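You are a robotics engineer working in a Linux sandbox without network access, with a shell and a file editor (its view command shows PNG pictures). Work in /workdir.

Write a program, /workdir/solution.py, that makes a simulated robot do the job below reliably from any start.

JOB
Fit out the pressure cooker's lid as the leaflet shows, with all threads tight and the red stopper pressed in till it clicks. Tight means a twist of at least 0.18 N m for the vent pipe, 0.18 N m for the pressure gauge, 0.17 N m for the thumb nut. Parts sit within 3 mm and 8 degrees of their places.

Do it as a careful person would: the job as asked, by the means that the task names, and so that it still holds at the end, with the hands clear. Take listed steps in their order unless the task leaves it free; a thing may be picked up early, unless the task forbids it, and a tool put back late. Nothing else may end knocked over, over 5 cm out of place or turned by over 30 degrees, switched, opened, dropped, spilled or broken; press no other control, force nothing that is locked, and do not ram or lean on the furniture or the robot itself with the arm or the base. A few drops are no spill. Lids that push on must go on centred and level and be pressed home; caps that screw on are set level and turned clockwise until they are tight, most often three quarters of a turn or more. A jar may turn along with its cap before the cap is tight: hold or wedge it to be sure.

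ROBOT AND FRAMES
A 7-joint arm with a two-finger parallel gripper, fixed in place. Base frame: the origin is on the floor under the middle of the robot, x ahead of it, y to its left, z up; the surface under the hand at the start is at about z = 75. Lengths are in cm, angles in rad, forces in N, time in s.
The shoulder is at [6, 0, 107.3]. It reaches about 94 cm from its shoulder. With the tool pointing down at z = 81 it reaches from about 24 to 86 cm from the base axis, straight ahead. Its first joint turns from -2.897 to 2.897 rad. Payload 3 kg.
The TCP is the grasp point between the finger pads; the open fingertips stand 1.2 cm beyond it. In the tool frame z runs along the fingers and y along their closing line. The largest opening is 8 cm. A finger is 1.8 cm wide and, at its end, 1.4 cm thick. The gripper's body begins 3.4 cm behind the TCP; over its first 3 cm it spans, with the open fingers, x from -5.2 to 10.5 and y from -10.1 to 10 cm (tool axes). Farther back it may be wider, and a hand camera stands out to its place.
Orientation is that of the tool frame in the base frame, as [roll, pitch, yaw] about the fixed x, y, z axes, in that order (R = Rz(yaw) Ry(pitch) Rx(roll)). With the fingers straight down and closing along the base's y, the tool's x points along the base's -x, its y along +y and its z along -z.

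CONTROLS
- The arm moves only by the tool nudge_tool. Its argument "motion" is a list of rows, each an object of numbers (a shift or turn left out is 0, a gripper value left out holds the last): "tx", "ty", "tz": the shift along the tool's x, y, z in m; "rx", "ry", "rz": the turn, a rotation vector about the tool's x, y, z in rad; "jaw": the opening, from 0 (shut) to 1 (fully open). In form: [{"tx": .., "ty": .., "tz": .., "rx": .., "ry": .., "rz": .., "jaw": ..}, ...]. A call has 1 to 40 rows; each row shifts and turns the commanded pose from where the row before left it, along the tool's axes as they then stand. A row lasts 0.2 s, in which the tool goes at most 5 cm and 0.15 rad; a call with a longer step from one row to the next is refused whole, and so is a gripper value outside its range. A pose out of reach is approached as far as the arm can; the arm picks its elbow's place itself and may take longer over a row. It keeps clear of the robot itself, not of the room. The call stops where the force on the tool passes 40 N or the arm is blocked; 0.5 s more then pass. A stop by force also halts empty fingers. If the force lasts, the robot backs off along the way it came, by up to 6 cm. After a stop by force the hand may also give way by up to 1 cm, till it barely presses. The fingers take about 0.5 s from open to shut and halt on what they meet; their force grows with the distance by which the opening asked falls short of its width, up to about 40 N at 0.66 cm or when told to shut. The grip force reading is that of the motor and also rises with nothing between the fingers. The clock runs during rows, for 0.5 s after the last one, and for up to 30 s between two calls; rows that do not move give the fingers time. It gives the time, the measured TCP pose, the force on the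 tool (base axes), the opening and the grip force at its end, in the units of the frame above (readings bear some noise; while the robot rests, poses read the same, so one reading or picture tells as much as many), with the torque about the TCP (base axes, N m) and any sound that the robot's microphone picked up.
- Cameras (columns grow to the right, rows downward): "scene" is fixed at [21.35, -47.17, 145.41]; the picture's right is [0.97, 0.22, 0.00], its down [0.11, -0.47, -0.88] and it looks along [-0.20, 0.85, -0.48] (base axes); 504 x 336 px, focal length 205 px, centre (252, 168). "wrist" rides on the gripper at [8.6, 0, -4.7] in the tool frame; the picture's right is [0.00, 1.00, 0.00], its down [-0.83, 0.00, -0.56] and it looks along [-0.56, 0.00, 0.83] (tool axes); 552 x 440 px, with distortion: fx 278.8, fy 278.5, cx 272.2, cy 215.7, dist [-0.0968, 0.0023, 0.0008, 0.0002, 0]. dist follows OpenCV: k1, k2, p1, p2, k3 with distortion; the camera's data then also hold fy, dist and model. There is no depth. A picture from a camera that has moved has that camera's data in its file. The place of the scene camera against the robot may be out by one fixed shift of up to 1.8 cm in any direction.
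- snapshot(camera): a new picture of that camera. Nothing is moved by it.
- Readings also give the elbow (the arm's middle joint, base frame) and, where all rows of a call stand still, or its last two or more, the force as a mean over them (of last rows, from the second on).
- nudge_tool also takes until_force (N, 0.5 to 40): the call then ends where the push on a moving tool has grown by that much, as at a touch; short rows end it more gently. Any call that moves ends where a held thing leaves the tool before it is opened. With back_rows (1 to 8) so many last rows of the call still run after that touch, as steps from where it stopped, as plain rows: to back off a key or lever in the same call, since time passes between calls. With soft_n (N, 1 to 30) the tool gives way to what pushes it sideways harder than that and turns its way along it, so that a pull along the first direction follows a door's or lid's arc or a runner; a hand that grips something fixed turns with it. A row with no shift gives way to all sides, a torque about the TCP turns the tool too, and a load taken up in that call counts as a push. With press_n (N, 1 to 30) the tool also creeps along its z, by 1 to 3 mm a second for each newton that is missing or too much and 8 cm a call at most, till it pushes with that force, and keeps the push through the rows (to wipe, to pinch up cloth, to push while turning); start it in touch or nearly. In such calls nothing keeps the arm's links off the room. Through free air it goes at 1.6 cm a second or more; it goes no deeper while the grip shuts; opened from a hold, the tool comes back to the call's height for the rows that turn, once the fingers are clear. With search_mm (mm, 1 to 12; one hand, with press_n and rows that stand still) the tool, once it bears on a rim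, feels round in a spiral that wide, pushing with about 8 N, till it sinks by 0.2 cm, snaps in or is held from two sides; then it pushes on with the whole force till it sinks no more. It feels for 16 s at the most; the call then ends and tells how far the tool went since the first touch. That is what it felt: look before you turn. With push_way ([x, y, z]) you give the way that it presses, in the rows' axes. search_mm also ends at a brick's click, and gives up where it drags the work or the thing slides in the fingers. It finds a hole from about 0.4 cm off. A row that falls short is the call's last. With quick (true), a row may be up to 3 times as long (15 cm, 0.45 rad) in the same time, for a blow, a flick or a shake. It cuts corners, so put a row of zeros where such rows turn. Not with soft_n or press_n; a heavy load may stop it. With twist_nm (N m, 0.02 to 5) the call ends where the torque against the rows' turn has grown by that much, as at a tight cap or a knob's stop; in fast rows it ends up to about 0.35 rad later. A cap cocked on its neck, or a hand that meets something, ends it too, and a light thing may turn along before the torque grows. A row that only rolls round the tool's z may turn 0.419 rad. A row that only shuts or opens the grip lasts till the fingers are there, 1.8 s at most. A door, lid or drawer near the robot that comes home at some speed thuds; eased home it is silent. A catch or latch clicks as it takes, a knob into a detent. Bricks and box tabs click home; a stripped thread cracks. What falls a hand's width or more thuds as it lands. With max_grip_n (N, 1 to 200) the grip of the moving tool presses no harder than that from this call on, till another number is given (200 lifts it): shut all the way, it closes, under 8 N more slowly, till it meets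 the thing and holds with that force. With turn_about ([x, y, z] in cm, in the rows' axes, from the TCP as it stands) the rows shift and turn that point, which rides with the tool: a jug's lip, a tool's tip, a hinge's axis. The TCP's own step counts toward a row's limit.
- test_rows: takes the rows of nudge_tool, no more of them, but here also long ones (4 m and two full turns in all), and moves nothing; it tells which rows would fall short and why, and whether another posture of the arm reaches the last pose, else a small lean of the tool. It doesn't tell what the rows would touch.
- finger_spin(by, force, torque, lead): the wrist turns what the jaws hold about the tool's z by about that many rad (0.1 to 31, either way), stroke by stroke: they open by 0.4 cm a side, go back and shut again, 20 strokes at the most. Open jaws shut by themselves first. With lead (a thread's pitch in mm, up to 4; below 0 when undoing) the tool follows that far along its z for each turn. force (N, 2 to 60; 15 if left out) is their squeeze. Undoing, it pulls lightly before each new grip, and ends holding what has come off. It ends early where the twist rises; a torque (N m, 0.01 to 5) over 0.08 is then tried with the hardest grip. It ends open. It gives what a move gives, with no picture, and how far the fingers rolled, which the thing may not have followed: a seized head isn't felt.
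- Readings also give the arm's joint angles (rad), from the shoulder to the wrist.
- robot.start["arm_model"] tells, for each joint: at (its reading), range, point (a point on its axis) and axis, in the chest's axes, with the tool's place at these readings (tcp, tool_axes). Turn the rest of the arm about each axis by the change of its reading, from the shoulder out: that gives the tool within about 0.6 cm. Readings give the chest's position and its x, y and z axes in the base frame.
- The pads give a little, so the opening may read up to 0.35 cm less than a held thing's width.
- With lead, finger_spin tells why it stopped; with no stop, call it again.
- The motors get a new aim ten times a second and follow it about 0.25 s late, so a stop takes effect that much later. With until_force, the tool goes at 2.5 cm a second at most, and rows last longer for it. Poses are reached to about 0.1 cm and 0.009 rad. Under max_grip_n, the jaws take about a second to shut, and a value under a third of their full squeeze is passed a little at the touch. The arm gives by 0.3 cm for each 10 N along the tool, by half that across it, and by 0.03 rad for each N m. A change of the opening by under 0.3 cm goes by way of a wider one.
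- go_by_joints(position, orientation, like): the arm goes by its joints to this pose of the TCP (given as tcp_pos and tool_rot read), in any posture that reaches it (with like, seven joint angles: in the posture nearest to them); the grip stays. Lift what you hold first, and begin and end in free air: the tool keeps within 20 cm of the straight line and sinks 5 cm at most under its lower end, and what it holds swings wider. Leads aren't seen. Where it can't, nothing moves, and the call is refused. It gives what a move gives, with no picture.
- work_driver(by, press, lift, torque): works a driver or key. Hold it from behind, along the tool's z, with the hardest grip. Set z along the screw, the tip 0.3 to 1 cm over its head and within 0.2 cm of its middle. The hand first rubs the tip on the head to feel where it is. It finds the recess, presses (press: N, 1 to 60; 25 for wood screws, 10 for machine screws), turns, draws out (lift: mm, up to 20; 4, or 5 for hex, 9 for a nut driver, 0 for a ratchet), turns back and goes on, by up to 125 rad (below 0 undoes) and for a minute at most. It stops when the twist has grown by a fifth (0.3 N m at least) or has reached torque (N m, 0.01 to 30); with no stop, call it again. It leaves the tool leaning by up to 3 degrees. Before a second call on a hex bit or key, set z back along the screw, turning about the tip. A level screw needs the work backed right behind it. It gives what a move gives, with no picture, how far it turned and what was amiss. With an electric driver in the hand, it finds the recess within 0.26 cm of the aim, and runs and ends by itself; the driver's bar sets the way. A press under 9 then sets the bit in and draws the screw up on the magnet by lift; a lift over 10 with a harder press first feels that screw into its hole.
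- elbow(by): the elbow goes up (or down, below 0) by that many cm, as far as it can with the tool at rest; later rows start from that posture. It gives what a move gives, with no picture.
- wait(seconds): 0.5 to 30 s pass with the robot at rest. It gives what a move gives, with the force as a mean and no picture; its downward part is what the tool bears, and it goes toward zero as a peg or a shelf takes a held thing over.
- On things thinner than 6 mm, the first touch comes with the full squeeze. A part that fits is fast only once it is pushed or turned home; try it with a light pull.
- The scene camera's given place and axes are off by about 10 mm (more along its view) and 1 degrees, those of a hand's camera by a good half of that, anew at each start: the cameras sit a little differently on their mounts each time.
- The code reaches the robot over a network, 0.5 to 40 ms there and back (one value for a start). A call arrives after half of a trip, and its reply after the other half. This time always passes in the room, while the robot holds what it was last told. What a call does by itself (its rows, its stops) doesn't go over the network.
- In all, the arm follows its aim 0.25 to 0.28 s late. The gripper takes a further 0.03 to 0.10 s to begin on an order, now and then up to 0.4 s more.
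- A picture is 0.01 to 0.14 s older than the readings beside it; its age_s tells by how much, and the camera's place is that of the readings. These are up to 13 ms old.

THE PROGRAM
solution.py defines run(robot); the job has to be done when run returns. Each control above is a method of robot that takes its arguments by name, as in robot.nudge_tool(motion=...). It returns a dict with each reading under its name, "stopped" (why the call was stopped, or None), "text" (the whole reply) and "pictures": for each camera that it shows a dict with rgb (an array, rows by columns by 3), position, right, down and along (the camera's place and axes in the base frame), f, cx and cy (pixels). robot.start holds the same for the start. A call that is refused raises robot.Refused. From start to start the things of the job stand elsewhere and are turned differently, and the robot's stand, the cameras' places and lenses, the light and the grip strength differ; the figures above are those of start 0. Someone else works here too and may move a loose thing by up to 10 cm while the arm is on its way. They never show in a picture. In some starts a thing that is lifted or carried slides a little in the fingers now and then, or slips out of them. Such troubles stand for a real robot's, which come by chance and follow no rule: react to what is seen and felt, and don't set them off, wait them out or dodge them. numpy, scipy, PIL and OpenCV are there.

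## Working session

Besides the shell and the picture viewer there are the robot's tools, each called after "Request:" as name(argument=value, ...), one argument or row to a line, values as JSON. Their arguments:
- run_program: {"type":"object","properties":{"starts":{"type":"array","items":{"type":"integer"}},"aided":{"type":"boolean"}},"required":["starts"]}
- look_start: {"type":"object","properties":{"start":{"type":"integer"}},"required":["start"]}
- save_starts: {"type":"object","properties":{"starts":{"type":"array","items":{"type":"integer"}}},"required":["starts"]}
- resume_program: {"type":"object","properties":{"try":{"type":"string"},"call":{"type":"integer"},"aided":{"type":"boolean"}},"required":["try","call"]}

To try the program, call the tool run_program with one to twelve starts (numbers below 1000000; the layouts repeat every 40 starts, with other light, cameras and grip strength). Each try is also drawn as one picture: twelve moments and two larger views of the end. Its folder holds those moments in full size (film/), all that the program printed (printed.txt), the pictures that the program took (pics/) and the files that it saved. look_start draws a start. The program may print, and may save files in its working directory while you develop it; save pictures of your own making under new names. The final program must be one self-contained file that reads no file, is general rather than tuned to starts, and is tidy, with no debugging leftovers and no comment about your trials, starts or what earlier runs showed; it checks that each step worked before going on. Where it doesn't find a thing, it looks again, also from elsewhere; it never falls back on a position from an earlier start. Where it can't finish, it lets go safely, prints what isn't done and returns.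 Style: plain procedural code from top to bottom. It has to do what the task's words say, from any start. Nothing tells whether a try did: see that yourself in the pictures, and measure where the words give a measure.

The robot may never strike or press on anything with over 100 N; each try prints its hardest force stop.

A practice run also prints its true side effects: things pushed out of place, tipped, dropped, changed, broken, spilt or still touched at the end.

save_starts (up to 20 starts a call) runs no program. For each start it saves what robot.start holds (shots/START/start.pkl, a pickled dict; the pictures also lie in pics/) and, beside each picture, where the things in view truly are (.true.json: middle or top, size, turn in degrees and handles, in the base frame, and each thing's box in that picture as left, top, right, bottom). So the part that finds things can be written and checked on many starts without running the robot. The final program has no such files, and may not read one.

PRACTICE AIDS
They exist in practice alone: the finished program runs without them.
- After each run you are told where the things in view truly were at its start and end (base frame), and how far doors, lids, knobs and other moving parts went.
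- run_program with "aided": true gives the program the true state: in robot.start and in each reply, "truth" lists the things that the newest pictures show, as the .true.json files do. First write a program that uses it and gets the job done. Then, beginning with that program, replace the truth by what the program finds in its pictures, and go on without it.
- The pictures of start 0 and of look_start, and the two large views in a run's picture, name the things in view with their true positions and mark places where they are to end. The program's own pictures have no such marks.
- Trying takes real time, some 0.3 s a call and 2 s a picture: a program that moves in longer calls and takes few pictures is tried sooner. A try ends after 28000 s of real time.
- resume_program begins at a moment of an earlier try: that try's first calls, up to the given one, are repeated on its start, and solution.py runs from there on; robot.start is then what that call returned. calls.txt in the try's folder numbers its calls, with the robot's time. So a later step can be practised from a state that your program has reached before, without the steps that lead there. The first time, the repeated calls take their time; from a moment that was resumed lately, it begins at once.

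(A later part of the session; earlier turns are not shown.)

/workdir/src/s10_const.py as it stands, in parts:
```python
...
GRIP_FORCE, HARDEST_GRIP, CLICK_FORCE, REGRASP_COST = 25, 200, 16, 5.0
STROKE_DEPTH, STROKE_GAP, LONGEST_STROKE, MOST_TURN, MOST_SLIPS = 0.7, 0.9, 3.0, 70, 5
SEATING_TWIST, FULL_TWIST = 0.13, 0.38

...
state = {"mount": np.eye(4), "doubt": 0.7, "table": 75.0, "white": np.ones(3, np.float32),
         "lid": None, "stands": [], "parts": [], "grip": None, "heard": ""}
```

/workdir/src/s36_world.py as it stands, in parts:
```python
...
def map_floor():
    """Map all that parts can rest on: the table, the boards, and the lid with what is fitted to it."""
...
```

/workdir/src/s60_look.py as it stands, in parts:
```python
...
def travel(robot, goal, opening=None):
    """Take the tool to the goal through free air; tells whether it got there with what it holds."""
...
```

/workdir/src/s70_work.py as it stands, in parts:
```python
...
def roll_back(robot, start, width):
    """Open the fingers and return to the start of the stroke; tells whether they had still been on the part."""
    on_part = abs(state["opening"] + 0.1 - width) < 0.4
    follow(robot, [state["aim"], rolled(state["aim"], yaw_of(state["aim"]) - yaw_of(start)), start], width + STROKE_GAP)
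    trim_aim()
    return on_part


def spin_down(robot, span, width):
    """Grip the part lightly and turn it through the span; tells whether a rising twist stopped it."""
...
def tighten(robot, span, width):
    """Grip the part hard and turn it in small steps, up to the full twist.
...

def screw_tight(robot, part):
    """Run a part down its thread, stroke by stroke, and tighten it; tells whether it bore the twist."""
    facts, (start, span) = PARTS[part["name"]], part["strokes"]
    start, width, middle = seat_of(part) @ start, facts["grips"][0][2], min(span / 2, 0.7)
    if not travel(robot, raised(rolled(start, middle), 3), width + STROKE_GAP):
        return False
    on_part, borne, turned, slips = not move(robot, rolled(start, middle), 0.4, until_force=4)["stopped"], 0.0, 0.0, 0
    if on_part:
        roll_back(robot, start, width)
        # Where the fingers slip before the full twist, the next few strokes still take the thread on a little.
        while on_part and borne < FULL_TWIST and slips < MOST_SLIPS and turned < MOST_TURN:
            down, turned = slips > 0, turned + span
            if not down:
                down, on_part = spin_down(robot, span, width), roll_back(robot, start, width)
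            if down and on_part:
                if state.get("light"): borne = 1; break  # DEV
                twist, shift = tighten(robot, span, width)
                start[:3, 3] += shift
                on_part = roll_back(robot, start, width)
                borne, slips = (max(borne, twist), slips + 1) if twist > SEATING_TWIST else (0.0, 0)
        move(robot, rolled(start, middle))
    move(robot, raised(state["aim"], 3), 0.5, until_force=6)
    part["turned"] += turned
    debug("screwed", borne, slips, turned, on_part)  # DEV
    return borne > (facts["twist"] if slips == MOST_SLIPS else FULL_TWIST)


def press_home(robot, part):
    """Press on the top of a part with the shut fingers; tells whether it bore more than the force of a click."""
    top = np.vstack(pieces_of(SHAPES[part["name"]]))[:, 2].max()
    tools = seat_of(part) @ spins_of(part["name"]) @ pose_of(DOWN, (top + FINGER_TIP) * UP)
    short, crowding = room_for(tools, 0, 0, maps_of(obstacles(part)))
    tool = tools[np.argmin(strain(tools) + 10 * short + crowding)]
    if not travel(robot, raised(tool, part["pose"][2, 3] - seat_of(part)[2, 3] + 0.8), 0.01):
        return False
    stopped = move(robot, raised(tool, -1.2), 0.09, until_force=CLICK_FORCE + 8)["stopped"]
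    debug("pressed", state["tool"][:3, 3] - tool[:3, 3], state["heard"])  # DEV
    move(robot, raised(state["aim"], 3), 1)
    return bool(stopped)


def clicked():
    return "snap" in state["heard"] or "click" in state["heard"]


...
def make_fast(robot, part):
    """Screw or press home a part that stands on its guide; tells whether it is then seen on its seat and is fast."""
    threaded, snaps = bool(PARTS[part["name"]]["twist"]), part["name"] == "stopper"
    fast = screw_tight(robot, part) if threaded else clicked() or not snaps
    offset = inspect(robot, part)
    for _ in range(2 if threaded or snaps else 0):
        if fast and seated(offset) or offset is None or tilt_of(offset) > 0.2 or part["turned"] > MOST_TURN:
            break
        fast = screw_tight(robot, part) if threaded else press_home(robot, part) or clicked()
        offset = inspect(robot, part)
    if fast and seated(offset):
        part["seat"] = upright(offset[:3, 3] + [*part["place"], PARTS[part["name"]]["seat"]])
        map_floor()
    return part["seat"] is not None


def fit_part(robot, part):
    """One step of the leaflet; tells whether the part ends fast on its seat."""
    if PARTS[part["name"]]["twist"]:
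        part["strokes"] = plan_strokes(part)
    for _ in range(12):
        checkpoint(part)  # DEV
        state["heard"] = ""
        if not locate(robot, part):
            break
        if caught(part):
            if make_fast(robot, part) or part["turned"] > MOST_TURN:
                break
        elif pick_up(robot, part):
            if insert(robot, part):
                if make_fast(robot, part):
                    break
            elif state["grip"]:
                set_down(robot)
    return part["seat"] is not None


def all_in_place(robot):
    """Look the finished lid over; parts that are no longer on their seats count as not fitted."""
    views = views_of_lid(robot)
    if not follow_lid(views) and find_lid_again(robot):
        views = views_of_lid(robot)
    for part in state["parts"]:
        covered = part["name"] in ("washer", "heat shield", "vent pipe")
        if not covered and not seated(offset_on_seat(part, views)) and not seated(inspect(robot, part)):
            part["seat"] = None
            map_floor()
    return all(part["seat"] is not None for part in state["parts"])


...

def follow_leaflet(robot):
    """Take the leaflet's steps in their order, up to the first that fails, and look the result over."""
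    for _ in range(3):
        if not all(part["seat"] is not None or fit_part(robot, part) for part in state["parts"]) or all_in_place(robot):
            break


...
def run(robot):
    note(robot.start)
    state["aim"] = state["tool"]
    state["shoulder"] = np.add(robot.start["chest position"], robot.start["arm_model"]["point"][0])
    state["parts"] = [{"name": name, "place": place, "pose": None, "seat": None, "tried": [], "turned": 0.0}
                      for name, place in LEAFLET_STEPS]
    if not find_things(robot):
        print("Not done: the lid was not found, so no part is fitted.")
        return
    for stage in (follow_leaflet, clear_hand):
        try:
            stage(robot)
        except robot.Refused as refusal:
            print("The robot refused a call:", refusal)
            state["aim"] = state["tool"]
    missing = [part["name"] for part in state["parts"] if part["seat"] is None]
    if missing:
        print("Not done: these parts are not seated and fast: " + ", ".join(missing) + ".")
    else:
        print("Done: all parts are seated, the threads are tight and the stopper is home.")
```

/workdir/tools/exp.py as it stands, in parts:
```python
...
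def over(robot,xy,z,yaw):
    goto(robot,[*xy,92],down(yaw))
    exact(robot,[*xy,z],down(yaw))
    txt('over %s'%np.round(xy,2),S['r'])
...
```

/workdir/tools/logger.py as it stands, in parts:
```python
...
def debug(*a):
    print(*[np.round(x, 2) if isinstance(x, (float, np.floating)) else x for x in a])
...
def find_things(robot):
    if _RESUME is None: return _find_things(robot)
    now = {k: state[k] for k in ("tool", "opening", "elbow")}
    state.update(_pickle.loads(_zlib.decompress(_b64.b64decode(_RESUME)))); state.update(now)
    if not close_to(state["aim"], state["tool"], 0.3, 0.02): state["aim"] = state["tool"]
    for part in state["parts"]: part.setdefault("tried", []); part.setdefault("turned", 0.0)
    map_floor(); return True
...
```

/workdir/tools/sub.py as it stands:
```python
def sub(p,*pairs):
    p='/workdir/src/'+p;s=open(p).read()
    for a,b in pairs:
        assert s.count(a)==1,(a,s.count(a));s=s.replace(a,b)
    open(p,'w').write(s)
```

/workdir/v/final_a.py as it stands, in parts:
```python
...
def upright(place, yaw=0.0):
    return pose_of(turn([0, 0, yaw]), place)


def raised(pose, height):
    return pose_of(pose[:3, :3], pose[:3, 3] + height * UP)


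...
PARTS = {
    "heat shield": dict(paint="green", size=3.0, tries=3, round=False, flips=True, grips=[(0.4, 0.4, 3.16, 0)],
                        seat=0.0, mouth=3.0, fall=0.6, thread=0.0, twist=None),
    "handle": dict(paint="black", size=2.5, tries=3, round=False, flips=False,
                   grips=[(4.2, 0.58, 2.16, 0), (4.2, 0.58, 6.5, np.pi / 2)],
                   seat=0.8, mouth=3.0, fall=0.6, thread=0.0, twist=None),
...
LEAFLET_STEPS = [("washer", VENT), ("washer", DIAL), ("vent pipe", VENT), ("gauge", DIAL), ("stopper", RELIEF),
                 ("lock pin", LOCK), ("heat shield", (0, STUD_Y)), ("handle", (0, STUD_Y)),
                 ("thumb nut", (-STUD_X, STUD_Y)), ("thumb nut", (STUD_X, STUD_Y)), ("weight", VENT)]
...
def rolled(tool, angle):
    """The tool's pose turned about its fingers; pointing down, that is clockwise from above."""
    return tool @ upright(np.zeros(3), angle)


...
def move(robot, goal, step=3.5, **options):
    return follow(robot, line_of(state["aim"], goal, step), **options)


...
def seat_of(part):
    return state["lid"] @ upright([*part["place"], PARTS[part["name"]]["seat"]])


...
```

```bash
cd /workdir && cp -rn runs/034_* data/; python - <<'E'
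exec(open('tools/sub.py').read())
s=open('src/s70_work.py').read()
a=s.index('def screw_tight(');b=s.index('def press_home(')
new='''def surely_tight(twists, needed):
    """Whether a part has borne enough; the sooner the fingers slip on it, the more strokes that takes."""
    surplus, most = sum(twist - needed for twist in twists), max(twists, default=0)
    return surplus > SURPLUS_TWIST or most > (needed if len(twists) == MOST_SLIPS else FULL_TWIST)


def waits_for_twin(part):
    """Whether a part is a nut that is only to be run down, since the handle's other end is not yet held."""
    twins = [other for other in state["parts"] if other["name"] == part["name"] and other is not part]
    return part["name"] == "thumb nut" and all(twin["seat"] is None for twin in twins)


def work_thread(robot, part, start):
    """Turn a part stroke by stroke from this pose, which is kept on its axis; tells whether it bore the twist."""
    facts, span, twists = PARTS[part["name"]], part["strokes"][1], []
    width = facts["grips"][0][2]
    roll_back(robot, start, width)
    for _ in range(int(MOST_TURN / span)):
        part["turned"] += span
        if not twists:
            down = spin_down(robot, span, width)
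            if not roll_back(robot, start, width):
                return False
            if not down:
                continue
            if waits_for_twin(part):
                return True
        twist, shift = tighten(robot, span, width)
        start[:3, 3] += shift
        twists = [*twists, twist] if twist > SEATING_TWIST else []
        if not roll_back(robot, start, width) or surely_tight(twists, facts["twist"]) or len(twists) == MOST_SLIPS:
            break
    debug("screwed", np.round(twists, 2), part["turned"])  # DEV
    return surely_tight(twists, facts["twist"])


def screw_home(robot, part):
    """Run a part down its thread and tighten it; the fingers come and go where they have the most room."""
    start, middle, done = seat_of(part) @ part["strokes"][0], min(part["strokes"][1] / 2, 0.7), False
    if travel(robot, raised(rolled(start, middle), 3), PARTS[part["name"]]["grips"][0][2] + STROKE_GAP):
        if not move(robot, rolled(start, middle), 0.4, until_force=4)["stopped"]:
            done = work_thread(robot, part, start)
            move(robot, rolled(start, middle))
        move(robot, raised(state["aim"], 3), 0.5, until_force=6)
    return done


'''
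open('src/s70_work.py','w').write(s[:a]+new+s[b:])
sub('s70_work.py',
('fast = screw_tight(robot, part) if threaded else clicked() or not snaps','fast = screw_home(robot, part) if threaded else clicked() or not snaps'),
('fast = screw_tight(robot, part) if threaded else press_home','fast = screw_home(robot, part) if threaded else press_home'),
('''        part["seat"] = upright(offset[:3, 3] + [*part["place"], PARTS[part["name"]]["seat"]])
        map_floor()
''','''        part["seat"] = upright(offset[:3, 3] + [*part["place"], PARTS[part["name"]]["seat"]])
        part["fast"] = not waits_for_twin(part)
        map_floor()
'''),
('''def fit_part(robot, part):
    """One step of the leaflet; tells whether the part ends fast on its seat."""
''','''def reopen(part):
    """Count a part that has been put on its seat as still to be fitted."""
    part.update(pose=seat_of(part), seat=None, fast=False)
    map_floor()


def fit_part(robot, part):
    """One step of the leaflet; tells whether the part ends on its seat."""
    if part["seat"] is not None:
        reopen(part)
'''),
('''            part["seat"] = None
            map_floor()
    return all(part["seat"] is not None for part in state["parts"])
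''','''            reopen(part)
    return all(part["fast"] for part in state["parts"])
'''),
('''def follow_leaflet(robot):
    """Take the leaflet's steps in their order, up to the first that fails, and look the result over."""
    for _ in range(3):
        if not all(part["seat"] is not None or fit_part(robot, part) for part in state["parts"]) or all_in_place(robot):
            break
''','''def parts_due():
    """The parts that have work to be done on them now, in the leaflet's order."""
    return [part for part in state["parts"] if part["seat"] is None or not (part["fast"] or waits_for_twin(part))]


def follow_leaflet(robot):
    """Take the leaflet's steps in their order, up to the first that fails, and look the result over."""
    for _ in range(3):
        while parts_due():
            if not fit_part(robot, parts_due()[0]):
                return
        if all_in_place(robot):
            return
'''),
('''    state["parts"] = [{"name": name, "place": place, "pose": None, "seat": None, "tried": [], "turned": 0.0}
                      for name, place in LEAFLET_STEPS]''','''    state["parts"] = [dict(name=name, place=place, pose=None, seat=None, fast=False, tried=[], turned=0.0)
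                      for name, place in LEAFLET_STEPS]'''),
('''if part["seat"] is None]
    if missing:''','''if not part["fast"]]
    if missing:'''))
sub('s10_const.py',('''MOST_TURN, MOST_SLIPS = 0.7, 0.9, 3.0, 70, 5
SEATING_TWIST, FULL_TWIST = 0.13, 0.38''','''MOST_TURN, MOST_SLIPS = 0.7, 0.9, 3.0, 70, 8
SEATING_TWIST, FULL_TWIST, SURPLUS_TWIST = 0.13, 0.38, 0.4'''))
E
sed -i 's/part.setdefault("turned", 0.0)/part.setdefault("turned", 0.0); part.setdefault("fast", part["seat"] is not None)/' tools/logger.py
grep -n '"seat"\]' src/*.py | cut -c1-170; cat v/cases.py; cat src/s34_search.py src/s36_world.py
```

```text
src/s36_world.py:55:        if part["seat"] is not None:
src/s36_world.py:56:            part["pose"] = state["lid"] @ part["seat"]
src/s36_world.py:57:    fitted = [part for part in state["parts"] if part["seat"] is not None]
src/s36_world.py:128:               for other in others(part) if other["place"] != part["place"] or other["seat"] is None)
src/s36_world.py:158:    return LID_FITTINGS + [piece for part in others(without) if part["seat"] is not None
src/s36_world.py:159:                           for piece in moved(SHAPES[part["name"]], part["seat"][:3, 3])]
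src/s50_plan.py:44:    return heights_of([part for part in others(without) if part["seat"] is None], state["floor"])
src/s50_plan.py:108:    return state["lid"] @ upright([*part["place"], PARTS[part["name"]]["seat"]])
src/s60_look.py:193:            for height in np.arange(0, facts["mouth"] - facts["seat"] + 0.2, 0.3)]
src/s70_work.py:81:        if not travel(robot, raised(tool, facts["mouth"] - facts["seat"] + 2.2)):
src/s70_work.py:105:    entry, lowest, firm = facts["mouth"] - facts["seat"], max(short, facts["thread"]), CLICK_FORCE if snaps else 7
src/s70_work.py:200:    return part["name"] == "thumb nut" and all(twin["seat"] is None for twin in twins)
src/s70_work.py:277:        part["seat"] = upright(offset[:3, 3] + [*part["place"], PARTS[part["name"]]["seat"]])
src/s70_work.py:280:    return part["seat"] is not None
src/s70_work.py:291:    if part["seat"] is not None:
src/s70_work.py:309:    return part["seat"] is not None
src/s70_work.py:334:    return [part for part in state["parts"] if part["seat"] is None or not (part["fast"] or waits_for_twin(part))]
exec(open('/workdir/tools/surv.py').read())
CASES=[(0,668,'heat shield'),(2,641,'heat shield'),(6,578,'heat shield'),(10,632,'heat shield'),(11,1020,'heat shield'),(19,555,'heat shield'),(21,618,'heat shield'),(26,747,'heat shield'),(29,536,'heat shield'),(31,524,'heat shield'),(10,1021,'handle'),(26,914,'handle'),(10,1331,'thumb nut'),(19,1734,'thumb nut'),(2,1657,'thumb nut'),(26,177,'washer')]
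_R={}
def case(s,n,name):
    run=f'/workdir/data/025_start{s}'
    if s not in _R: _R.clear();_R[s]=loadrun(run)
    V,T,arm=_R[s]
    fs=sorted(glob.glob(run+'/state_*.pkl'));ns=[int(f[-8:-4]) for f in fs]
    k=min(i for i,m in enumerate(ns) if m>=n-(0))if ns[-1]>=n else len(ns)-1
    state.update(pickle.load(open(fs[k],'rb')));map_floor()
    vs=[v for v in V if v['n']<=n][-3:]
    part=[p for p in state['parts'] if p['name']==name and p['seat'] is None and not p.get('enough')]
    return part[0],vs,V
if __name__=='__main__':
    ims=[]
    for s,n,name in CASES:
        part,vs,V=case(s,n,name)
        v=vs[1];im=(255*(v['image']/255)**.8).astype(np.uint8).copy()
        cv2.putText(im,f'{s} {n} {name}',(5,20),0,.7,(255,255,0),2);ims.append(cv2.resize(im,(440,350)))
    g=np.vstack([np.hstack(ims[i:i+4]) for i in range(0,16,4)])
    cv2.imwrite('/workdir/v/cases.png',g[...,::-1])


# ---------------------------------------------------------------- finding the parts

def level_grid(centre, reach, cell):
    """The points of a level square about the centre; x grows with the columns and y with the rows."""
    ticks = np.arange(-round(reach / cell), round(reach / cell) + 1) * cell
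    return np.dstack([*np.meshgrid(ticks, ticks), np.zeros((len(ticks), len(ticks)))]) + centre


def laid_out(view, grid):
    """A view laid onto a level grid, in true colours, and where it shows the room."""
    pixels = project(view, grid)
    return sample(view["image"], pixels) / state["white"], in_picture(view, pixels)


def paint_of(image, paint, cell):
    """How much each cell of a laid-out view looks like the paint, from 0 to 1."""
    hue, colour, light = cv2.split(cv2.cvtColor(image, cv2.COLOR_RGB2HSV))
    if paint in PAINTS:
        middle, width, least, most = PAINTS[paint]
        return (np.clip(2 - np.abs((hue - middle + 180) % 360 - 180) / width, 0, 1)
                * np.clip(np.minimum(colour / least, most / (colour + 1e-3)) * 4 - 3, 0, 1))
    light = np.log(light + 8)
    if paint in ("black", "dial"):
        window = np.ones((int(6 / cell) | 1,) * 2)
        contrast = cv2.morphologyEx(light, cv2.MORPH_BLACKHAT, window)
        if paint == "dial":
            contrast = np.maximum(contrast, cv2.morphologyEx(light, cv2.MORPH_TOPHAT, window))
        return np.clip(contrast * 2 - 0.4, 0, 1) * np.clip(2 - colour / 0.25, 0, 1)
    dx, dy = (cv2.Sobel(light, cv2.CV_32F, *order, scale=0.125 / cell) for order in ((1, 0), (0, 1)))
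    size = dx * dx + dy * dy + 0.06
    xx, yy, xy = (cv2.GaussianBlur(term / size, (0, 0), 0.9 / cell) for term in (dx * dx, dy * dy, dx * dy))
    return xx + yy - np.hypot(xx - yy, 2 * xy)


def seen_at_height(layer, view, centre, cell, rise, scaled=True):
    """A layer laid out at the centre's height, as it would lie so much higher."""
    eye = camera_of(view)[:3, 3] - centre
    gain, middle = eye[2] / (eye[2] - rise), (len(layer) - 1) / 2
    shift = (1 - gain) * (eye[:2] / cell + scaled * middle)
    matrix = np.column_stack([np.eye(2) * (gain if scaled else 1), shift])
    return cv2.warpAffine(layer, matrix, layer.shape[1::-1], flags=cv2.INTER_LINEAR | cv2.WARP_INVERSE_MAP)


def spots_of(paint, size, views, centre, reach, rises, cell=0.2):
    """Places where the views agree on a spot of the paint and size, the clearest first."""
    grid = level_grid(centre, reach, cell)
    total = np.zeros((len(rises), *grid.shape[:2], 2), np.float32)
    for view in views:
        image, free = laid_out(view, grid)
        layer = paint_of(image, paint, cell)
        layer = cv2.GaussianBlur(layer, (0, 0), size / cell) - 0.7 * cv2.GaussianBlur(layer, (0, 0), 3 * size / cell)
        ways = unit(camera_of(view)[:3, 3] - grid)
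        trust = (cv2.erode(free, np.ones((9, 9))) * ways[..., 2] ** 2).astype(np.float32)
        layer = np.dstack([np.sqrt(np.maximum(layer, 0)) * trust, trust])
        total += [seen_at_height(layer, view, centre, cell, rise) for rise in rises]
    votes = total[..., 0] / (total[..., 1] + 0.5)
    best = votes.max(axis=0)
    rows, columns = np.nonzero((best == cv2.dilate(best, np.ones((11, 11)))) & (best > 0.08))
    places = grid[rows, columns] + np.outer(np.array(rises)[votes.argmax(axis=0)[rows, columns]], UP)
    order = np.argsort(-best[rows, columns])
    return places[order], best[rows, columns][order]


def stencil(name, pose, view, centre, half, cell):
    """What a part should look like in a laid-out view: the run of its edges, and its paint."""
    shape, eye = SHAPES[name], camera_of(view)[:3, 3]

    def cells(points):
        points = outof(pose, points)
        flat = eye + (points - eye) * ((centre[2] - eye[2]) / (points[:, 2:] - eye[2]))
        return (flat - centre)[:, :2] / cell + half

    points, ways, shown = edges_of(shape, into(pose, eye))
    at = cells(points[shown])
    along = unit(cells(points[shown] + 0.02 * ways[shown]) - at)
    layers = np.zeros((2 * half + 1, 2 * half + 1, 3), np.float32)
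    columns, rows = np.clip(np.rint(at), 0, 2 * half).astype(int).T
    layers[rows, columns, :2] = np.column_stack([along[:, 1] ** 2 - along[:, 0] ** 2, -2 * along[:, 0] * along[:, 1]])
    count = np.count_nonzero(layers[..., 0])
    if PARTS[name]["paint"] in PAINTS:
        painted = np.zeros(layers.shape[:2], np.float32)
        for corners in pieces_of(PAINTED.get(name, shape)):
            cv2.fillConvexPoly(painted, cv2.convexHull(np.rint(cells(corners)).astype(np.int32)), 1.0)
        contrast = painted - cv2.GaussianBlur(painted, (0, 0), 0.3 / cell)
        layers[..., 2] = contrast * PAINT_WEIGHT * count / (np.sum(contrast * painted) + 1e-6)
    return layers, count


def search(name, centre, reach, turns, views):
    """The part's best place about the centre for each of the turns: poses and scores, the best first."""
    middle, radius = ball_of(SHAPES[name])
    cell = 0.1 if radius < 4 else 0.16
    half, rises = int(radius * 1.35 / cell) + 5, np.arange(-1.2, 1.3, 0.2)
    span = round(reach / cell) + 10
    grid, fields = level_grid(centre, (span + half) * cell, cell), []
    for view in views:
        image, free = laid_out(view, grid)
        field = np.dstack([cv2.GaussianBlur(grain_of(image), (0, 0), 0.9), paint_of(image, PARTS[name]["paint"], cell)])
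        fields.append(field * free[..., None])
    poses, scores = [], []
    for axes in turns:
        pose, total, counts = pose_of(axes, centre - axes @ middle), 0, 0
        for view, field in zip(views, fields):
            layers, count = stencil(name, pose, view, centre, half, cell)
            match = cv2.matchTemplate(field, layers, cv2.TM_CCORR)
            stack = np.array([seen_at_height(match, view, centre, cell, rise, False) for rise in rises])
            total += stack[:, 10:-10, 10:-10]
            counts += count
        level, row, column = np.unravel_index(total.argmax(), total.shape)
        pose[:3, 3] += [(column - span + 10) * cell, (row - span + 10) * cell, rises[level]]
        poses.append(pose)
        scores.append(total.max() / counts)
    order = np.argsort(scores)[::-1]
    return np.array(poses)[order], np.array(scores)[order]


def turns_of(name):
    """Ways in which a part may stand or lie."""
    if not PARTS[name]["round"]:
        rolls = np.radians([0, 90, 180, 270])[:2 if PARTS[name]["flips"] else 4]
        return [turn([0, 0, yaw]) @ turn([roll, 0, 0]) for roll in rolls for yaw in np.radians(np.arange(0, 180, 5))]
    tilts = np.radians([0, 22, 45, 67, 90, 113, 135, 158, 180])[:5 if PARTS[name]["flips"] else 9]
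    return [turn(tilt * heading(yaw)) for tilt in tilts
            for yaw in np.linspace(0, 2 * np.pi, int(17 * np.sin(tilt)) + 1, endpoint=False)]


def middle_of(name, pose):
    return outof(pose, ball_of(SHAPES[name])[0])


def afloat(name, pose):
    """How far a part in this pose would hang over, or sink into, whatever it should rest on."""
    skin = outof(pose, skin_of(name)[::5])
    gaps = skin[:, 2] - ground_at(state["floor"], skin)
    return max(gaps.min(), -np.percentile(gaps, 4), 0)


def slanted(name, pose, views):
    """A long part's level pose, pitched, rolled and turned as fits the views best."""
    for axis, span in ((1, 0.6), (0, 0.6), (2, 0.12), (1, 0.24)):
        way = (pose[:3, 0], unit(np.cross(UP, pose[:3, 0])), UP)[axis]
        turns = [turn(angle * way) @ pose[:3, :3] for angle in np.linspace(-span, span, 9)]
        pose = search(name, middle_of(name, pose), 1.0, turns, views)[0][0]
    return pose


def sharpened(name, pose, views):
    """A part's pose made exact from a rough one, and the worth of its fit (0 to 1)."""
    for angle in (0.17, 0.08):
        turns = [pose[:3, :3] @ turn(angle * heading(yaw)) for yaw in np.arange(6) * np.pi / 3]
        pose = search(name, middle_of(name, pose), 0.3, [pose[:3, :3]] + turns, views)[0][0]
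    pose, support = fit(SHAPES[name], pose, views, [1, 1, 1, 0.4, 0.4, 0.4], (4, 3, 3, 2, 2))
    score = search(name, middle_of(name, pose), 0, [pose[:3, :3]], views)[1][0]
    best = 1 + PAINT_WEIGHT if PARTS[name]["paint"] in PAINTS else 1
    return pose, (support + score) / (1 + best) - 0.4 * max(afloat(name, pose) - 0.2, 0)


def unlike(poses, count):
    """The first few of the poses whose axes point different ways."""
    picks = []
    for pose in poses:
        if len(picks) < count and all(pose[:3, 2] @ pick[:3, 2] < 0.9 for pick in picks):
            picks.append(pose)
    return picks


def recognise(name, centre, reach, views, guesses=()):
    """The pose in which a part near the centre fits the views best, and the worth of that fit."""
    poses, scores = search(name, centre, reach, turns_of(name), views)
    scores = scores - [0.3 * max(afloat(name, pose) - 0.4, 0) - 0.05 * (pose[2, 2] > 0.99) for pose in poses]
    found = [sharpened(name, pose, views) for pose in [*unlike(poses[np.argsort(-scores)], 5), *guesses]]
    if not PARTS[name]["round"] and max(worth for _, worth in found) < SURE + 0.05:
        found += [sharpened(name, slanted(name, pose, views), views) for pose in unlike(poses, 5)]
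    return max(found, key=lambda item: item[1])


# ---------------------------------------------------------------- what stands on the table

@functools.cache
def skin_of(name):
    """Points all over the outside of a shape."""
    points = []
    for part in SHAPES[name]:
        if part["outer"] is None:
            continue
        rim = part["profile"][1:] if part["profile"][0, 0] > part["profile"][1, 0] else part["profile"]
        reach = part["half"] + rim[:, 0].max()
        xs, ys = (np.linspace(-side, side, int(2 * side / SKIN_GAP) + 2) for side in reach)
        flat = np.stack(np.meshgrid(xs, ys), axis=-1).reshape(-1, 2)
        radii = np.hypot(*np.maximum(np.abs(flat) - part["half"], 0).T)
        for (inner, low), (outer, high) in zip(rim[:-1], rim[1:]):
            if abs(outer - inner) > 0.01:
                share = (radii - inner) / (outer - inner)
                keep = (share >= 0) & (share <= 1)
                points.append(np.column_stack([flat[keep] + part["at"], low + share[keep] * (high - low)]))
            if abs(high - low) > 0.01:
                count = int(max(inner, outer) * 7 / SKIN_GAP) + 4
                points += [ring_of(part, inner + t * (outer - inner), low + t * (high - low), count)
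                           for t in np.linspace(0, 1, int(abs(high - low) / SKIN_GAP) + 2)]
    return np.vstack(points)


def cells_of(points):
    cells = np.rint((points[..., :2] - state["shoulder"][:2]) / MAP_CELL).astype(int) + MAP_HALF
    return np.clip(cells[..., 1], 0, 2 * MAP_HALF), np.clip(cells[..., 0], 0, 2 * MAP_HALF)


def ground_at(heights, points):
    return heights[cells_of(points)]


def heights_of(things, under=None):
    """A map of the height of the table with these things on it."""
    heights = np.full((2 * MAP_HALF + 1,) * 2, state["table"], np.float32)
    for thing in things:
        skin = outof(thing["pose"], skin_of(thing["name"]))
        np.maximum.at(heights, cells_of(skin), skin[:, 2].astype(np.float32))
    return heights if under is None else np.maximum(heights, under)


def widened(heights, margin):
    size = 2 * round(margin / MAP_CELL) + 1
    return cv2.dilate(heights, cv2.getStructuringElement(cv2.MORPH_ELLIPSE, (size, size)))


def map_floor():
    """Map all that parts can rest on: the table, the boards, and the lid with what is fitted to it."""
    for part in state["parts"]:
        if part["seat"] is not None:
            part["pose"] = state["lid"] @ part["seat"]
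    fitted = [part for part in state["parts"] if part["seat"] is not None]
    state["floor"] = heights_of([{"name": "lid", "pose": state["lid"]}] + state["stands"] + fitted)


def others(part):
    return [other for other in state["parts"] if other is not part and other["pose"] is not None]


def spot_slab(layer, grid, half, yaws):
    """The pose of the rectangle that best covers a patch of the layer, and how well it does."""
    cell = grid[0, 1, 0] - grid[0, 0, 0]
    local, found = level_grid(np.zeros(3), max(half) + 8, cell), []
    for yaw in yaws:
        within = np.all(np.abs(local @ turn([0, 0, yaw]))[..., :2] < half, axis=-1).astype(np.float32)
        contrast = within - cv2.GaussianBlur(within, (0, 0), 2.5 / cell)
        _, score, _, (column, row) = cv2.minMaxLoc(cv2.filter2D(layer, -1, contrast / np.sum(contrast * within)))
        found.append((upright(grid[row, column], yaw), score))
    return max(found, key=lambda item: item[1])


def spot_leaflet(views):
    """The pose of the leaflet behind the lid, from its foot and then its sides, and how well those show."""
    lid, steps = state["lid"][:3, 3] - LID_HEIGHT * UP, np.linspace(0, 1, 16)[:, None]
    left, right, slant = np.array(LEAFLET_EDGES, float)
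    foot, sides = left + steps * (right - left), np.vstack([left + steps * slant, right + steps * slant])
    spots = np.array([(x, y, 0) for x in np.arange(-30, 31, 5) for y in np.arange(16, 44, 0.3)])
    views, lines = best_views(views, lid + 24 * heading(bearing_of(lid)), 6) or views, []
    for yaw in bearing_of(lid) - np.pi / 2 + np.arange(-0.8, 0.8, 0.025):
        axes = turn([0, 0, yaw])
        scores = sweep(foot @ axes.T, axes[:, 0], lid + spots @ axes.T, views)
        lines.append((upright(lid + axes @ spots[scores.argmax()], yaw), scores.max()))
    found = []
    for pose, along_foot in sorted(lines, key=lambda item: -item[1])[:12]:
        shifts = np.outer(np.arange(-15, 15, 0.2), pose[:3, 0])
        scores = sweep(outof(pose, sides), pose[:3, :3] @ unit(slant), shifts, views)
        found.append((pose_of(pose[:3, :3], pose[:3, 3] + shifts[scores.argmax()]), (along_foot + scores.max()) / 2))
    return max(found, key=lambda item: item[1])


def find_stands(views):
    """The two boards and the leaflet, as far as the views show them."""
    level = [1, 1, 1e-3, 1e-3, 1e-3, 0.1]
    grid = level_grid([*state["lid"][:2, 3], state["table"] + 0.4], 64, 0.4)
    laid = [laid_out(view, grid) for view in views]
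    wood = sum(paint_of(image, "wood", 0.4) * free for image, free in laid) / (sum(free for _, free in laid) + 0.3)
    boards, stands = [], []
    for _ in range(2):
        pose, score = spot_slab(wood, grid, (10, 15.5), np.arange(0, np.pi, 0.05))
        pose[2, 3] = state["table"]
        wood[np.all(np.abs(into(pose, grid))[..., :2] < (12, 18), axis=-1)] = 0
        if score > 0.4:
            fits = [fit(BOARD, pose @ upright(np.zeros(3), flip), views, level, (8, 6, 4, 3, 2)) for flip in (0, np.pi)]
            boards.append(max(fits, key=lambda item: item[1])[0])
    boards.sort(key=lambda pose: -fit(VALVE_PEGS, pose, views, [0.01] * 6, (2,))[1])
    stands += [{"name": name, "pose": pose} for name, pose in zip(("valve board", "handle board"), boards)]
    pose, score = spot_leaflet(views)
    debug("leaflet", score, pose[:2, 3], np.degrees(yaw_of(pose)))  # DEV
    return stands + [{"name": "leaflet", "pose": pose}] if score > 0.25 else stands


def best_views(views, place, count):
    """The views that show a place largest."""
    shown = [view for view in views if in_picture(view, project(view, place + CROSS)).min() > 0.9]
    return sorted(shown, key=lambda view: np.linalg.norm(camera_of(view)[:3, 3] - place)
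                  / unit(camera_of(view)[:3, 3] - place)[2])[:count]


def taken(part, pose):
    """Whether another part is known to be where this one would be."""
    points = middle_of(part["name"], pose) + 0.3 * CROSS
    return any(inside(SHAPES[other["name"]], into(other["pose"], points), 0.1).any()
               for other in others(part) if other["place"] != part["place"] or other["seat"] is None)


def find_part(part, views, centre, reach, mistakes=()):
    """The likeliest pose of a part within reach of the centre, and its worth."""
    name, facts = part["name"], PARTS[part["name"]]
    centre = np.array([*centre[:2], state["table"] + 1.6])
    places, _ = spots_of(facts["paint"], facts["size"], views, centre, reach, np.arange(-1, 5.5, 0.7))
    ground = ground_at(state["floor"], places)
    free = (np.abs(places[:, 2] - ground - 1.5) < 3.5) & (ground < state["table"] + 8)
    free &= np.abs(np.hypot(*(places - state["shoulder"])[:, :2].T) - 58) < 36
    for other in others(part):
        free &= ~inside(SHAPES[other["name"]], into(other["pose"], places), 0.7)
    for mistake in mistakes:
        free &= np.hypot(*(places - mistake)[:, :2].T) > 2
    places[:, 2] = ground + min(0.6 * ball_of(SHAPES[name])[1], 1.6)
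    best = None, 0.0
    for place in places[free][:facts["tries"]]:
        shown = best_views(views, place, 4)
        if len(shown) > 1:
            pose, worth = recognise(name, place, 2.2 if facts["round"] else 4, shown)
            if worth > best[1] and not taken(part, pose):
                best = pose, worth
        if best[1] > SURE:
            break
    return best


def fittings(without=None):
    """All that stands on the lid's top, as one shape."""
    return LID_FITTINGS + [piece for part in others(without) if part["seat"] is not None
                           for piece in moved(SHAPES[part["name"]], part["seat"][:3, 3])]


def follow_lid(views, blockers=()):
    """Bring the lid's pose up to date after a small shift; tells whether the views show it there."""
    shape, lid, shifts = fittings(), state["lid"], grid_about(np.zeros(3), 1.2, 0.1)
    scores = 0
    for view in views:
        points, ways, shown = edges_of(shape, into(lid, camera_of(view)[:3, 3]))
        scores = scores + sweep(outof(lid, points[shown][::2]), ways[shown][::2] @ lid[:3, :3].T, shifts, [view])
    starts = lid, pose_of(lid[:3, :3], lid[:3, 3] + shifts[scores.argmax()])
    spread = [0.5, 0.5, 1e-3, 1e-4, 1e-4, 0.05]
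    lid, support = max((fit(LID_DISH + shape, start, views, spread, (6, 4, 3, 2, 2), blockers) for start in starts),
                       key=lambda item: item[1])
    debug("lid", support, into(state["lid"], lid[:3, 3]), np.degrees(yaw_of(lid) - yaw_of(state["lid"])))  # DEV
    if support > LID_SEEN:
        state["lid"] = lid
        map_floor()
    return support > LID_SEEN
```

```bash
cd /workdir && cat tools/surv.py tools/stress.py; cat src/s32_match.py
```

```text
exec(open('/workdir/tools/dev.py').read())
import json
def loadrun(run):
    """views (with tag, truth) of a logged run"""
    L=[json.loads(l) for l in open(f'{run}/log.jsonl')]
    snaps=[l for l in L if l['call']=='snapshot' and l['args'].get('camera')=='wrist']
    files=sorted(glob.glob(f'{run}/pics/*_wrist.json'),key=lambda f:int(f.split('/')[-1].split('_')[0]))
    V=[];T={}
    for f,l in zip(files,[L[0]]+snaps):
        p=json.load(open(f));p['rgb']=cv2.imread(f[:-4]+'png')[...,::-1].copy()
        v=view_of(p,l.get('opening') or 8.0);v['tag']=l.get('tag','start');v['truth']=l.get('truth') or [];v['rgb']=p['rgb'];v['n']=l['n'];v['mount']=l.get('mount');V.append(v)
        for t in v['truth']: T[(t['name'],tuple(t['centre']))]=t
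    arm=L[0]['arm']
    state['shoulder']=np.array([6,0,107.31])
    return V,list(T.values()),arm
STARTS=[1,5,7,8,9,15,20,27,30,33,34,38]
def survey(i): return loadrun(f'/workdir/data/012_start{i}')
CAL=pickle.load(open('/workdir/v/cal.pkl','rb'))
def calsurvey(i):
    V,T,arm=survey(i);lid,state['mount']=CAL[i];state['doubt']=.25;state['table']=lid[2,3]-3.8;state['lid']=lid;state['white']=np.ones(3,np.float32)
    g=np.vstack([laid_out(v,level_grid(lid[:3,3],12,.5))[0].reshape(-1,3) for v in V[1:7]]);g=g[(g.min(1)>30)&(g.max(1)<235)];state['white']=np.median(g/g[:,1:2],axis=0)
    return V,T,lid
def ortho(views,pose,hx,hy,px=.1,mode='median'):
    xs=np.arange(-hx,hx,px);ys=np.arange(hy,-hy,-px)
    P=outof(pose,np.dstack([*np.meshgrid(xs,ys),np.zeros((len(ys),len(xs)))]))
    S=[]
    for v in views:
        u=project(v,P);im=sample(v['image'],u);im[in_picture(v,u)<.9]=np.nan;S.append(im)
    import warnings;warnings.simplefilter('ignore')
    return np.nan_to_num(np.nanmedian(S,axis=0)).clip(0,255).astype(np.uint8)
def tr(T,name): return [t for t in T if t['name']==name]
NAMES={'fibre washer':'washer','valve weight':'weight','lock pin':'lock pin','heat shield':'heat shield','lid handle':'handle','vent pipe':'vent pipe','pressure gauge':'gauge','safety stopper':'stopper','thumb nut':'thumb nut'}
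def groups(V,T):
    G={}
    for v in V[18:]: G.setdefault(v['tag'],[]).append(v)
    for tag,vs in G.items():
        *n,x,y=tag.split();n=' '.join(n);t=min(tr(T,n),key=lambda t:np.hypot(t['centre'][0]-float(x),t['centre'][1]-float(y)))
        yield NAMES[n],t,vs
INV={v:k for k,v in NAMES.items()}
def world(i):
    V,T,lid=calsurvey(i);W={}
    for k in (0,1): W.update(pickle.load(open(f'/workdir/v/world{k}.pkl','rb')))
    state.update(W[i]);map_floor();return V,T,lid
_NAMES={'washer':'fibre washer','weight':'valve weight','handle':'lid handle','gauge':'pressure gauge','stopper':'safety stopper'}
_DROPS={"heat shield":4,"handle":4}
_insert,_locate,_pick=insert,locate,pick_up
_G={}
def locate(robot,part):
    ok=_locate(robot,part)
    tt=[t for t in (_L.truth or []) if t['name']==_NAMES.get(part['name'],part['name'])]
    if ok and tt:
        m=middle_of(part['name'],part['pose']);t=min(tt,key=lambda t:np.linalg.norm(m-t['centre']))
        debug("CHECK",part['name'],part.get('drops',0),'err',np.linalg.norm(m-t['centre']),'tilt',round(np.degrees(tilt_of(part['pose']))),t.get('tilt'),t['centre'],t['yaw'])
    elif not ok: debug("CHECK",part['name'],part.get('drops',0),'LOST')
    if ok: part.setdefault('origin',part['pose'][:3,3].copy())
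    return ok
def insert(robot,part):
    rng=_G.setdefault('rng',np.random.default_rng(int(abs(state['lid'][0,3])*1e4)))
    grip=state['grip']
    if part.setdefault('drops',0)>=_DROPS.get(part['name'],1) or not grip or not grip['direct']:
        if part['name'] in ('thumb nut','weight') and part['drops'] and grip and grip['direct']:
            part['enough']=True;return False
        return _insert(robot,part)
    part['drops']+=1;facts=PARTS[part['name']]
    tool=plan_seat(part,grip['held'],grip['width'],maps_of(obstacles(part)))[0]
    if tool is None: return False
    t=rng.uniform(.2,1.0)
    goal=raised(tool,facts['mouth']-facts['seat']+2.2)
    goal[:2,3]=part['origin'][:2]*(1-t)+t*goal[:2,3]+rng.normal(0,1.5,2)
    goal[2,3]=goal[2,3]*t+(1-t)*80
    if not facts['round']: goal=rolled(goal,rng.normal(0,.3))
    goal=raised(goal,lifts_for(goal[None],state['opening'])[0])
    if travel(robot,goal) and state['grip']:
        state['grip']=None;part['pose']=state['tool']@grip['held']
        set_jaws(robot,min(grip['width']+.6,8));act(robot,'wait',seconds=1.2)
        debug('DROPPED',part['name'],t,state['tool'][:3,3])
    return False
def fit_part(robot, part):
    if PARTS[part["name"]]["twist"]: part["strokes"] = plan_strokes(part)
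    n=0;d=0
    while n<12 and not part.get('enough'):
        n+=1
        if part.get('drops',0)!=d: d=part['drops'];n=max(n-3,1)
        checkpoint(part);state["heard"] = ""
        if not locate(robot, part): break
        if caught(part):
            if make_fast(robot, part) or part["turned"] > MOST_TURN: break
        elif pick_up(robot, part):
            if insert(robot, part):
                if make_fast(robot, part): break
            elif state["grip"]: set_down(robot)
    debug('RESULT',part['name'],part["seat"] is not None or bool(part.get('enough')),n)
def follow_leaflet(robot):
    for part in state['parts']:
        if part['seat'] is None: fit_part(robot,part)


# ---------------------------------------------------------------- finding the lid

def grain_of(image):
    """How clearly, and which way, an edge runs at each pixel (with the angle doubled)."""
    image = np.sqrt(image + 6) * 20
    dx, dy = (cv2.Sobel(image, cv2.CV_32F, *order, scale=1 / 8) for order in ((1, 0), (0, 1)))
    xx, yy, xy = (dx * dx).mean(axis=2), (dy * dy).mean(axis=2), (dx * dy).mean(axis=2)
    return np.dstack([xx - yy, 2 * xy]) / (xx + yy + EDGE_FLOOR ** 2)[..., None]


def in_picture(view, pixels):
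    """Which pixels lie in the picture and show something other than the fingers."""
    if "free" not in view:
        free = np.ones(view["image"].shape[:2], np.uint8)
        for box in np.concatenate([finger_boxes(view["opening"]), view.get("held", np.zeros((0, 2, 3)))]):
            corners = np.array(np.meshgrid(*(box + np.array([[-1], [1]]) * state["doubt"]).T)).reshape(3, -1).T
            cv2.fillConvexPoly(free, cv2.convexHull(project(view, outof(view["tool"], corners)).astype(np.int32)), 0)
        free[:3], free[-3:], free[:, :3], free[:, -3:] = 0, 0, 0, 0
        view["free"] = free.astype(np.float32)
    return sample(view["free"], pixels)


def edge_match(points, ways, view):
    """For each set of edge points (last axis but one): their summed agreement with the view, and how many show."""
    pixels = project(view, points)
    along = unit(project(view, points + 0.02 * ways) - pixels)
    if "grain" not in view:
        view["grain"] = cv2.GaussianBlur(grain_of(view["image"]), (0, 0), 1.8)
    grain, shown = sample(view["grain"], pixels), in_picture(view, pixels)
    x, y = along[..., 0], along[..., 1]
    agreement = grain[..., 0] * (y ** 2 - x ** 2) - 2 * grain[..., 1] * x * y
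    return (agreement * shown).sum(axis=-1), shown.sum(axis=-1)


def grid_about(place, reach, step):
    ticks = np.arange(-reach, reach + step / 2, step)
    return np.asarray(place, float) + np.array([(x, y, 0) for x in ticks for y in ticks])


def sweep(points, ways, shifts, views):
    """How well the edge points agree with the views after each of the shifts."""
    scores = []
    for some in np.array_split(shifts, len(shifts) * len(points) // 200000 + 1):
        total, count = np.sum([edge_match(points + some[:, None], ways, view) for view in views], axis=0)
        scores.append(total / (count + 0.2 * len(points)))
    return np.concatenate(scores)


def ground_point(view, pixel, height):
    eye, ray = camera_of(view)[:3, 3], rays_of(view, pixel)
    return eye + ray * ((height - eye[2]) / np.minimum(ray[:, 2:], -0.05))


def spot_lid(view, near=None):
    """The lid's place in one view from its two round edges, and the share of them that is met."""
    angles = np.arange(48) * 2 * np.pi / 48
    out = np.column_stack([np.cos(angles), np.sin(angles), 0 * angles])
    points = np.vstack([out * LID_FLAT, out * LID_RADIUS - [0, 0, LID_SLOPE]])
    ways = np.tile(np.cross(UP, out), (2, 1))
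    if near is None:
        shifts = grid_about(ground_point(view, view["centre"], state["table"] + LID_HEIGHT)[0], 45, 0.6)
    else:
        shifts = np.vstack([grid_about(near + rise * UP, 4.5, 0.3) for rise in np.arange(-3, 3.1, 0.5)])
    scores = sweep(points, ways, shifts, [view])
    return fit(LID_DISH, upright(shifts[scores.argmax()]), [view], [2, 2, 2, 1e-3, 1e-3, 1e-3], (6, 4, 3, 2))


def turn_lid(place, views, shape):
    """The lid's pose at this place, turned so that its fittings agree best with the views."""
    yaws = np.arange(0, 2 * np.pi, 0.02)
    scores = np.zeros(len(yaws))
    for first in range(0, len(yaws), 21):
        some = np.array([turn([0, 0, yaw]) for yaw in yaws[first:first + 21]])
        for view in views:
            points, ways, shown = edges_of(shape, into(upright(place, yaws[first + 10]), camera_of(view)[:3, 3]))
            points, ways = (edges[shown][::3] @ some.transpose(0, 2, 1) for edges in (points, ways))
            scores[first:first + 21] += edge_match(points + place, ways, view)[0]
    return upright(place, yaws[scores.argmax()])


def calibrate(lid, views):
    """Fit the lid and the camera's seat on the hand to views from all round; gives the lid's pose and support."""
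    state["mount"] = np.eye(4)
    slopes, places = [np.hstack([np.zeros((6, 3)), np.diag(0.15 / np.array(MOUNT_SPREAD))])], [np.zeros(6)]
    for view in views:
        seen, support = spot_lid(view, lid[:3, 3])
        axes, local = view["nominal"][:3, :3], into(view["nominal"], seen[:3, 3])
        slopes.append(support ** 2 * np.hstack([np.eye(3), -axes, -axes @ np.cross(np.eye(3), local).T]))
        places.append(support ** 2 * seen[:3, 3])
    first = np.linalg.lstsq(np.vstack(slopes), np.concatenate(places), rcond=None)[0]
    state["mount"], level = pose_of(turn(first[6:]), first[3:6]), [3, 3, 3, 1e-3, 1e-3]
    lid, _ = fit(LID_DISH, upright(first[:3]), views, level + [1e-3], (8, 6, 4, 3), mount=True)
    lid = turn_lid(lid[:3, 3], views, LID_FITTINGS)
    lid, _ = fit(LID_DISH + LID_FITTINGS, lid, views, level + [0.1], (4, 3, 3, 2, 2, 2), mount=True)
    return fit(LID_FITTINGS, lid, views, level + [0.1], (2,))
```

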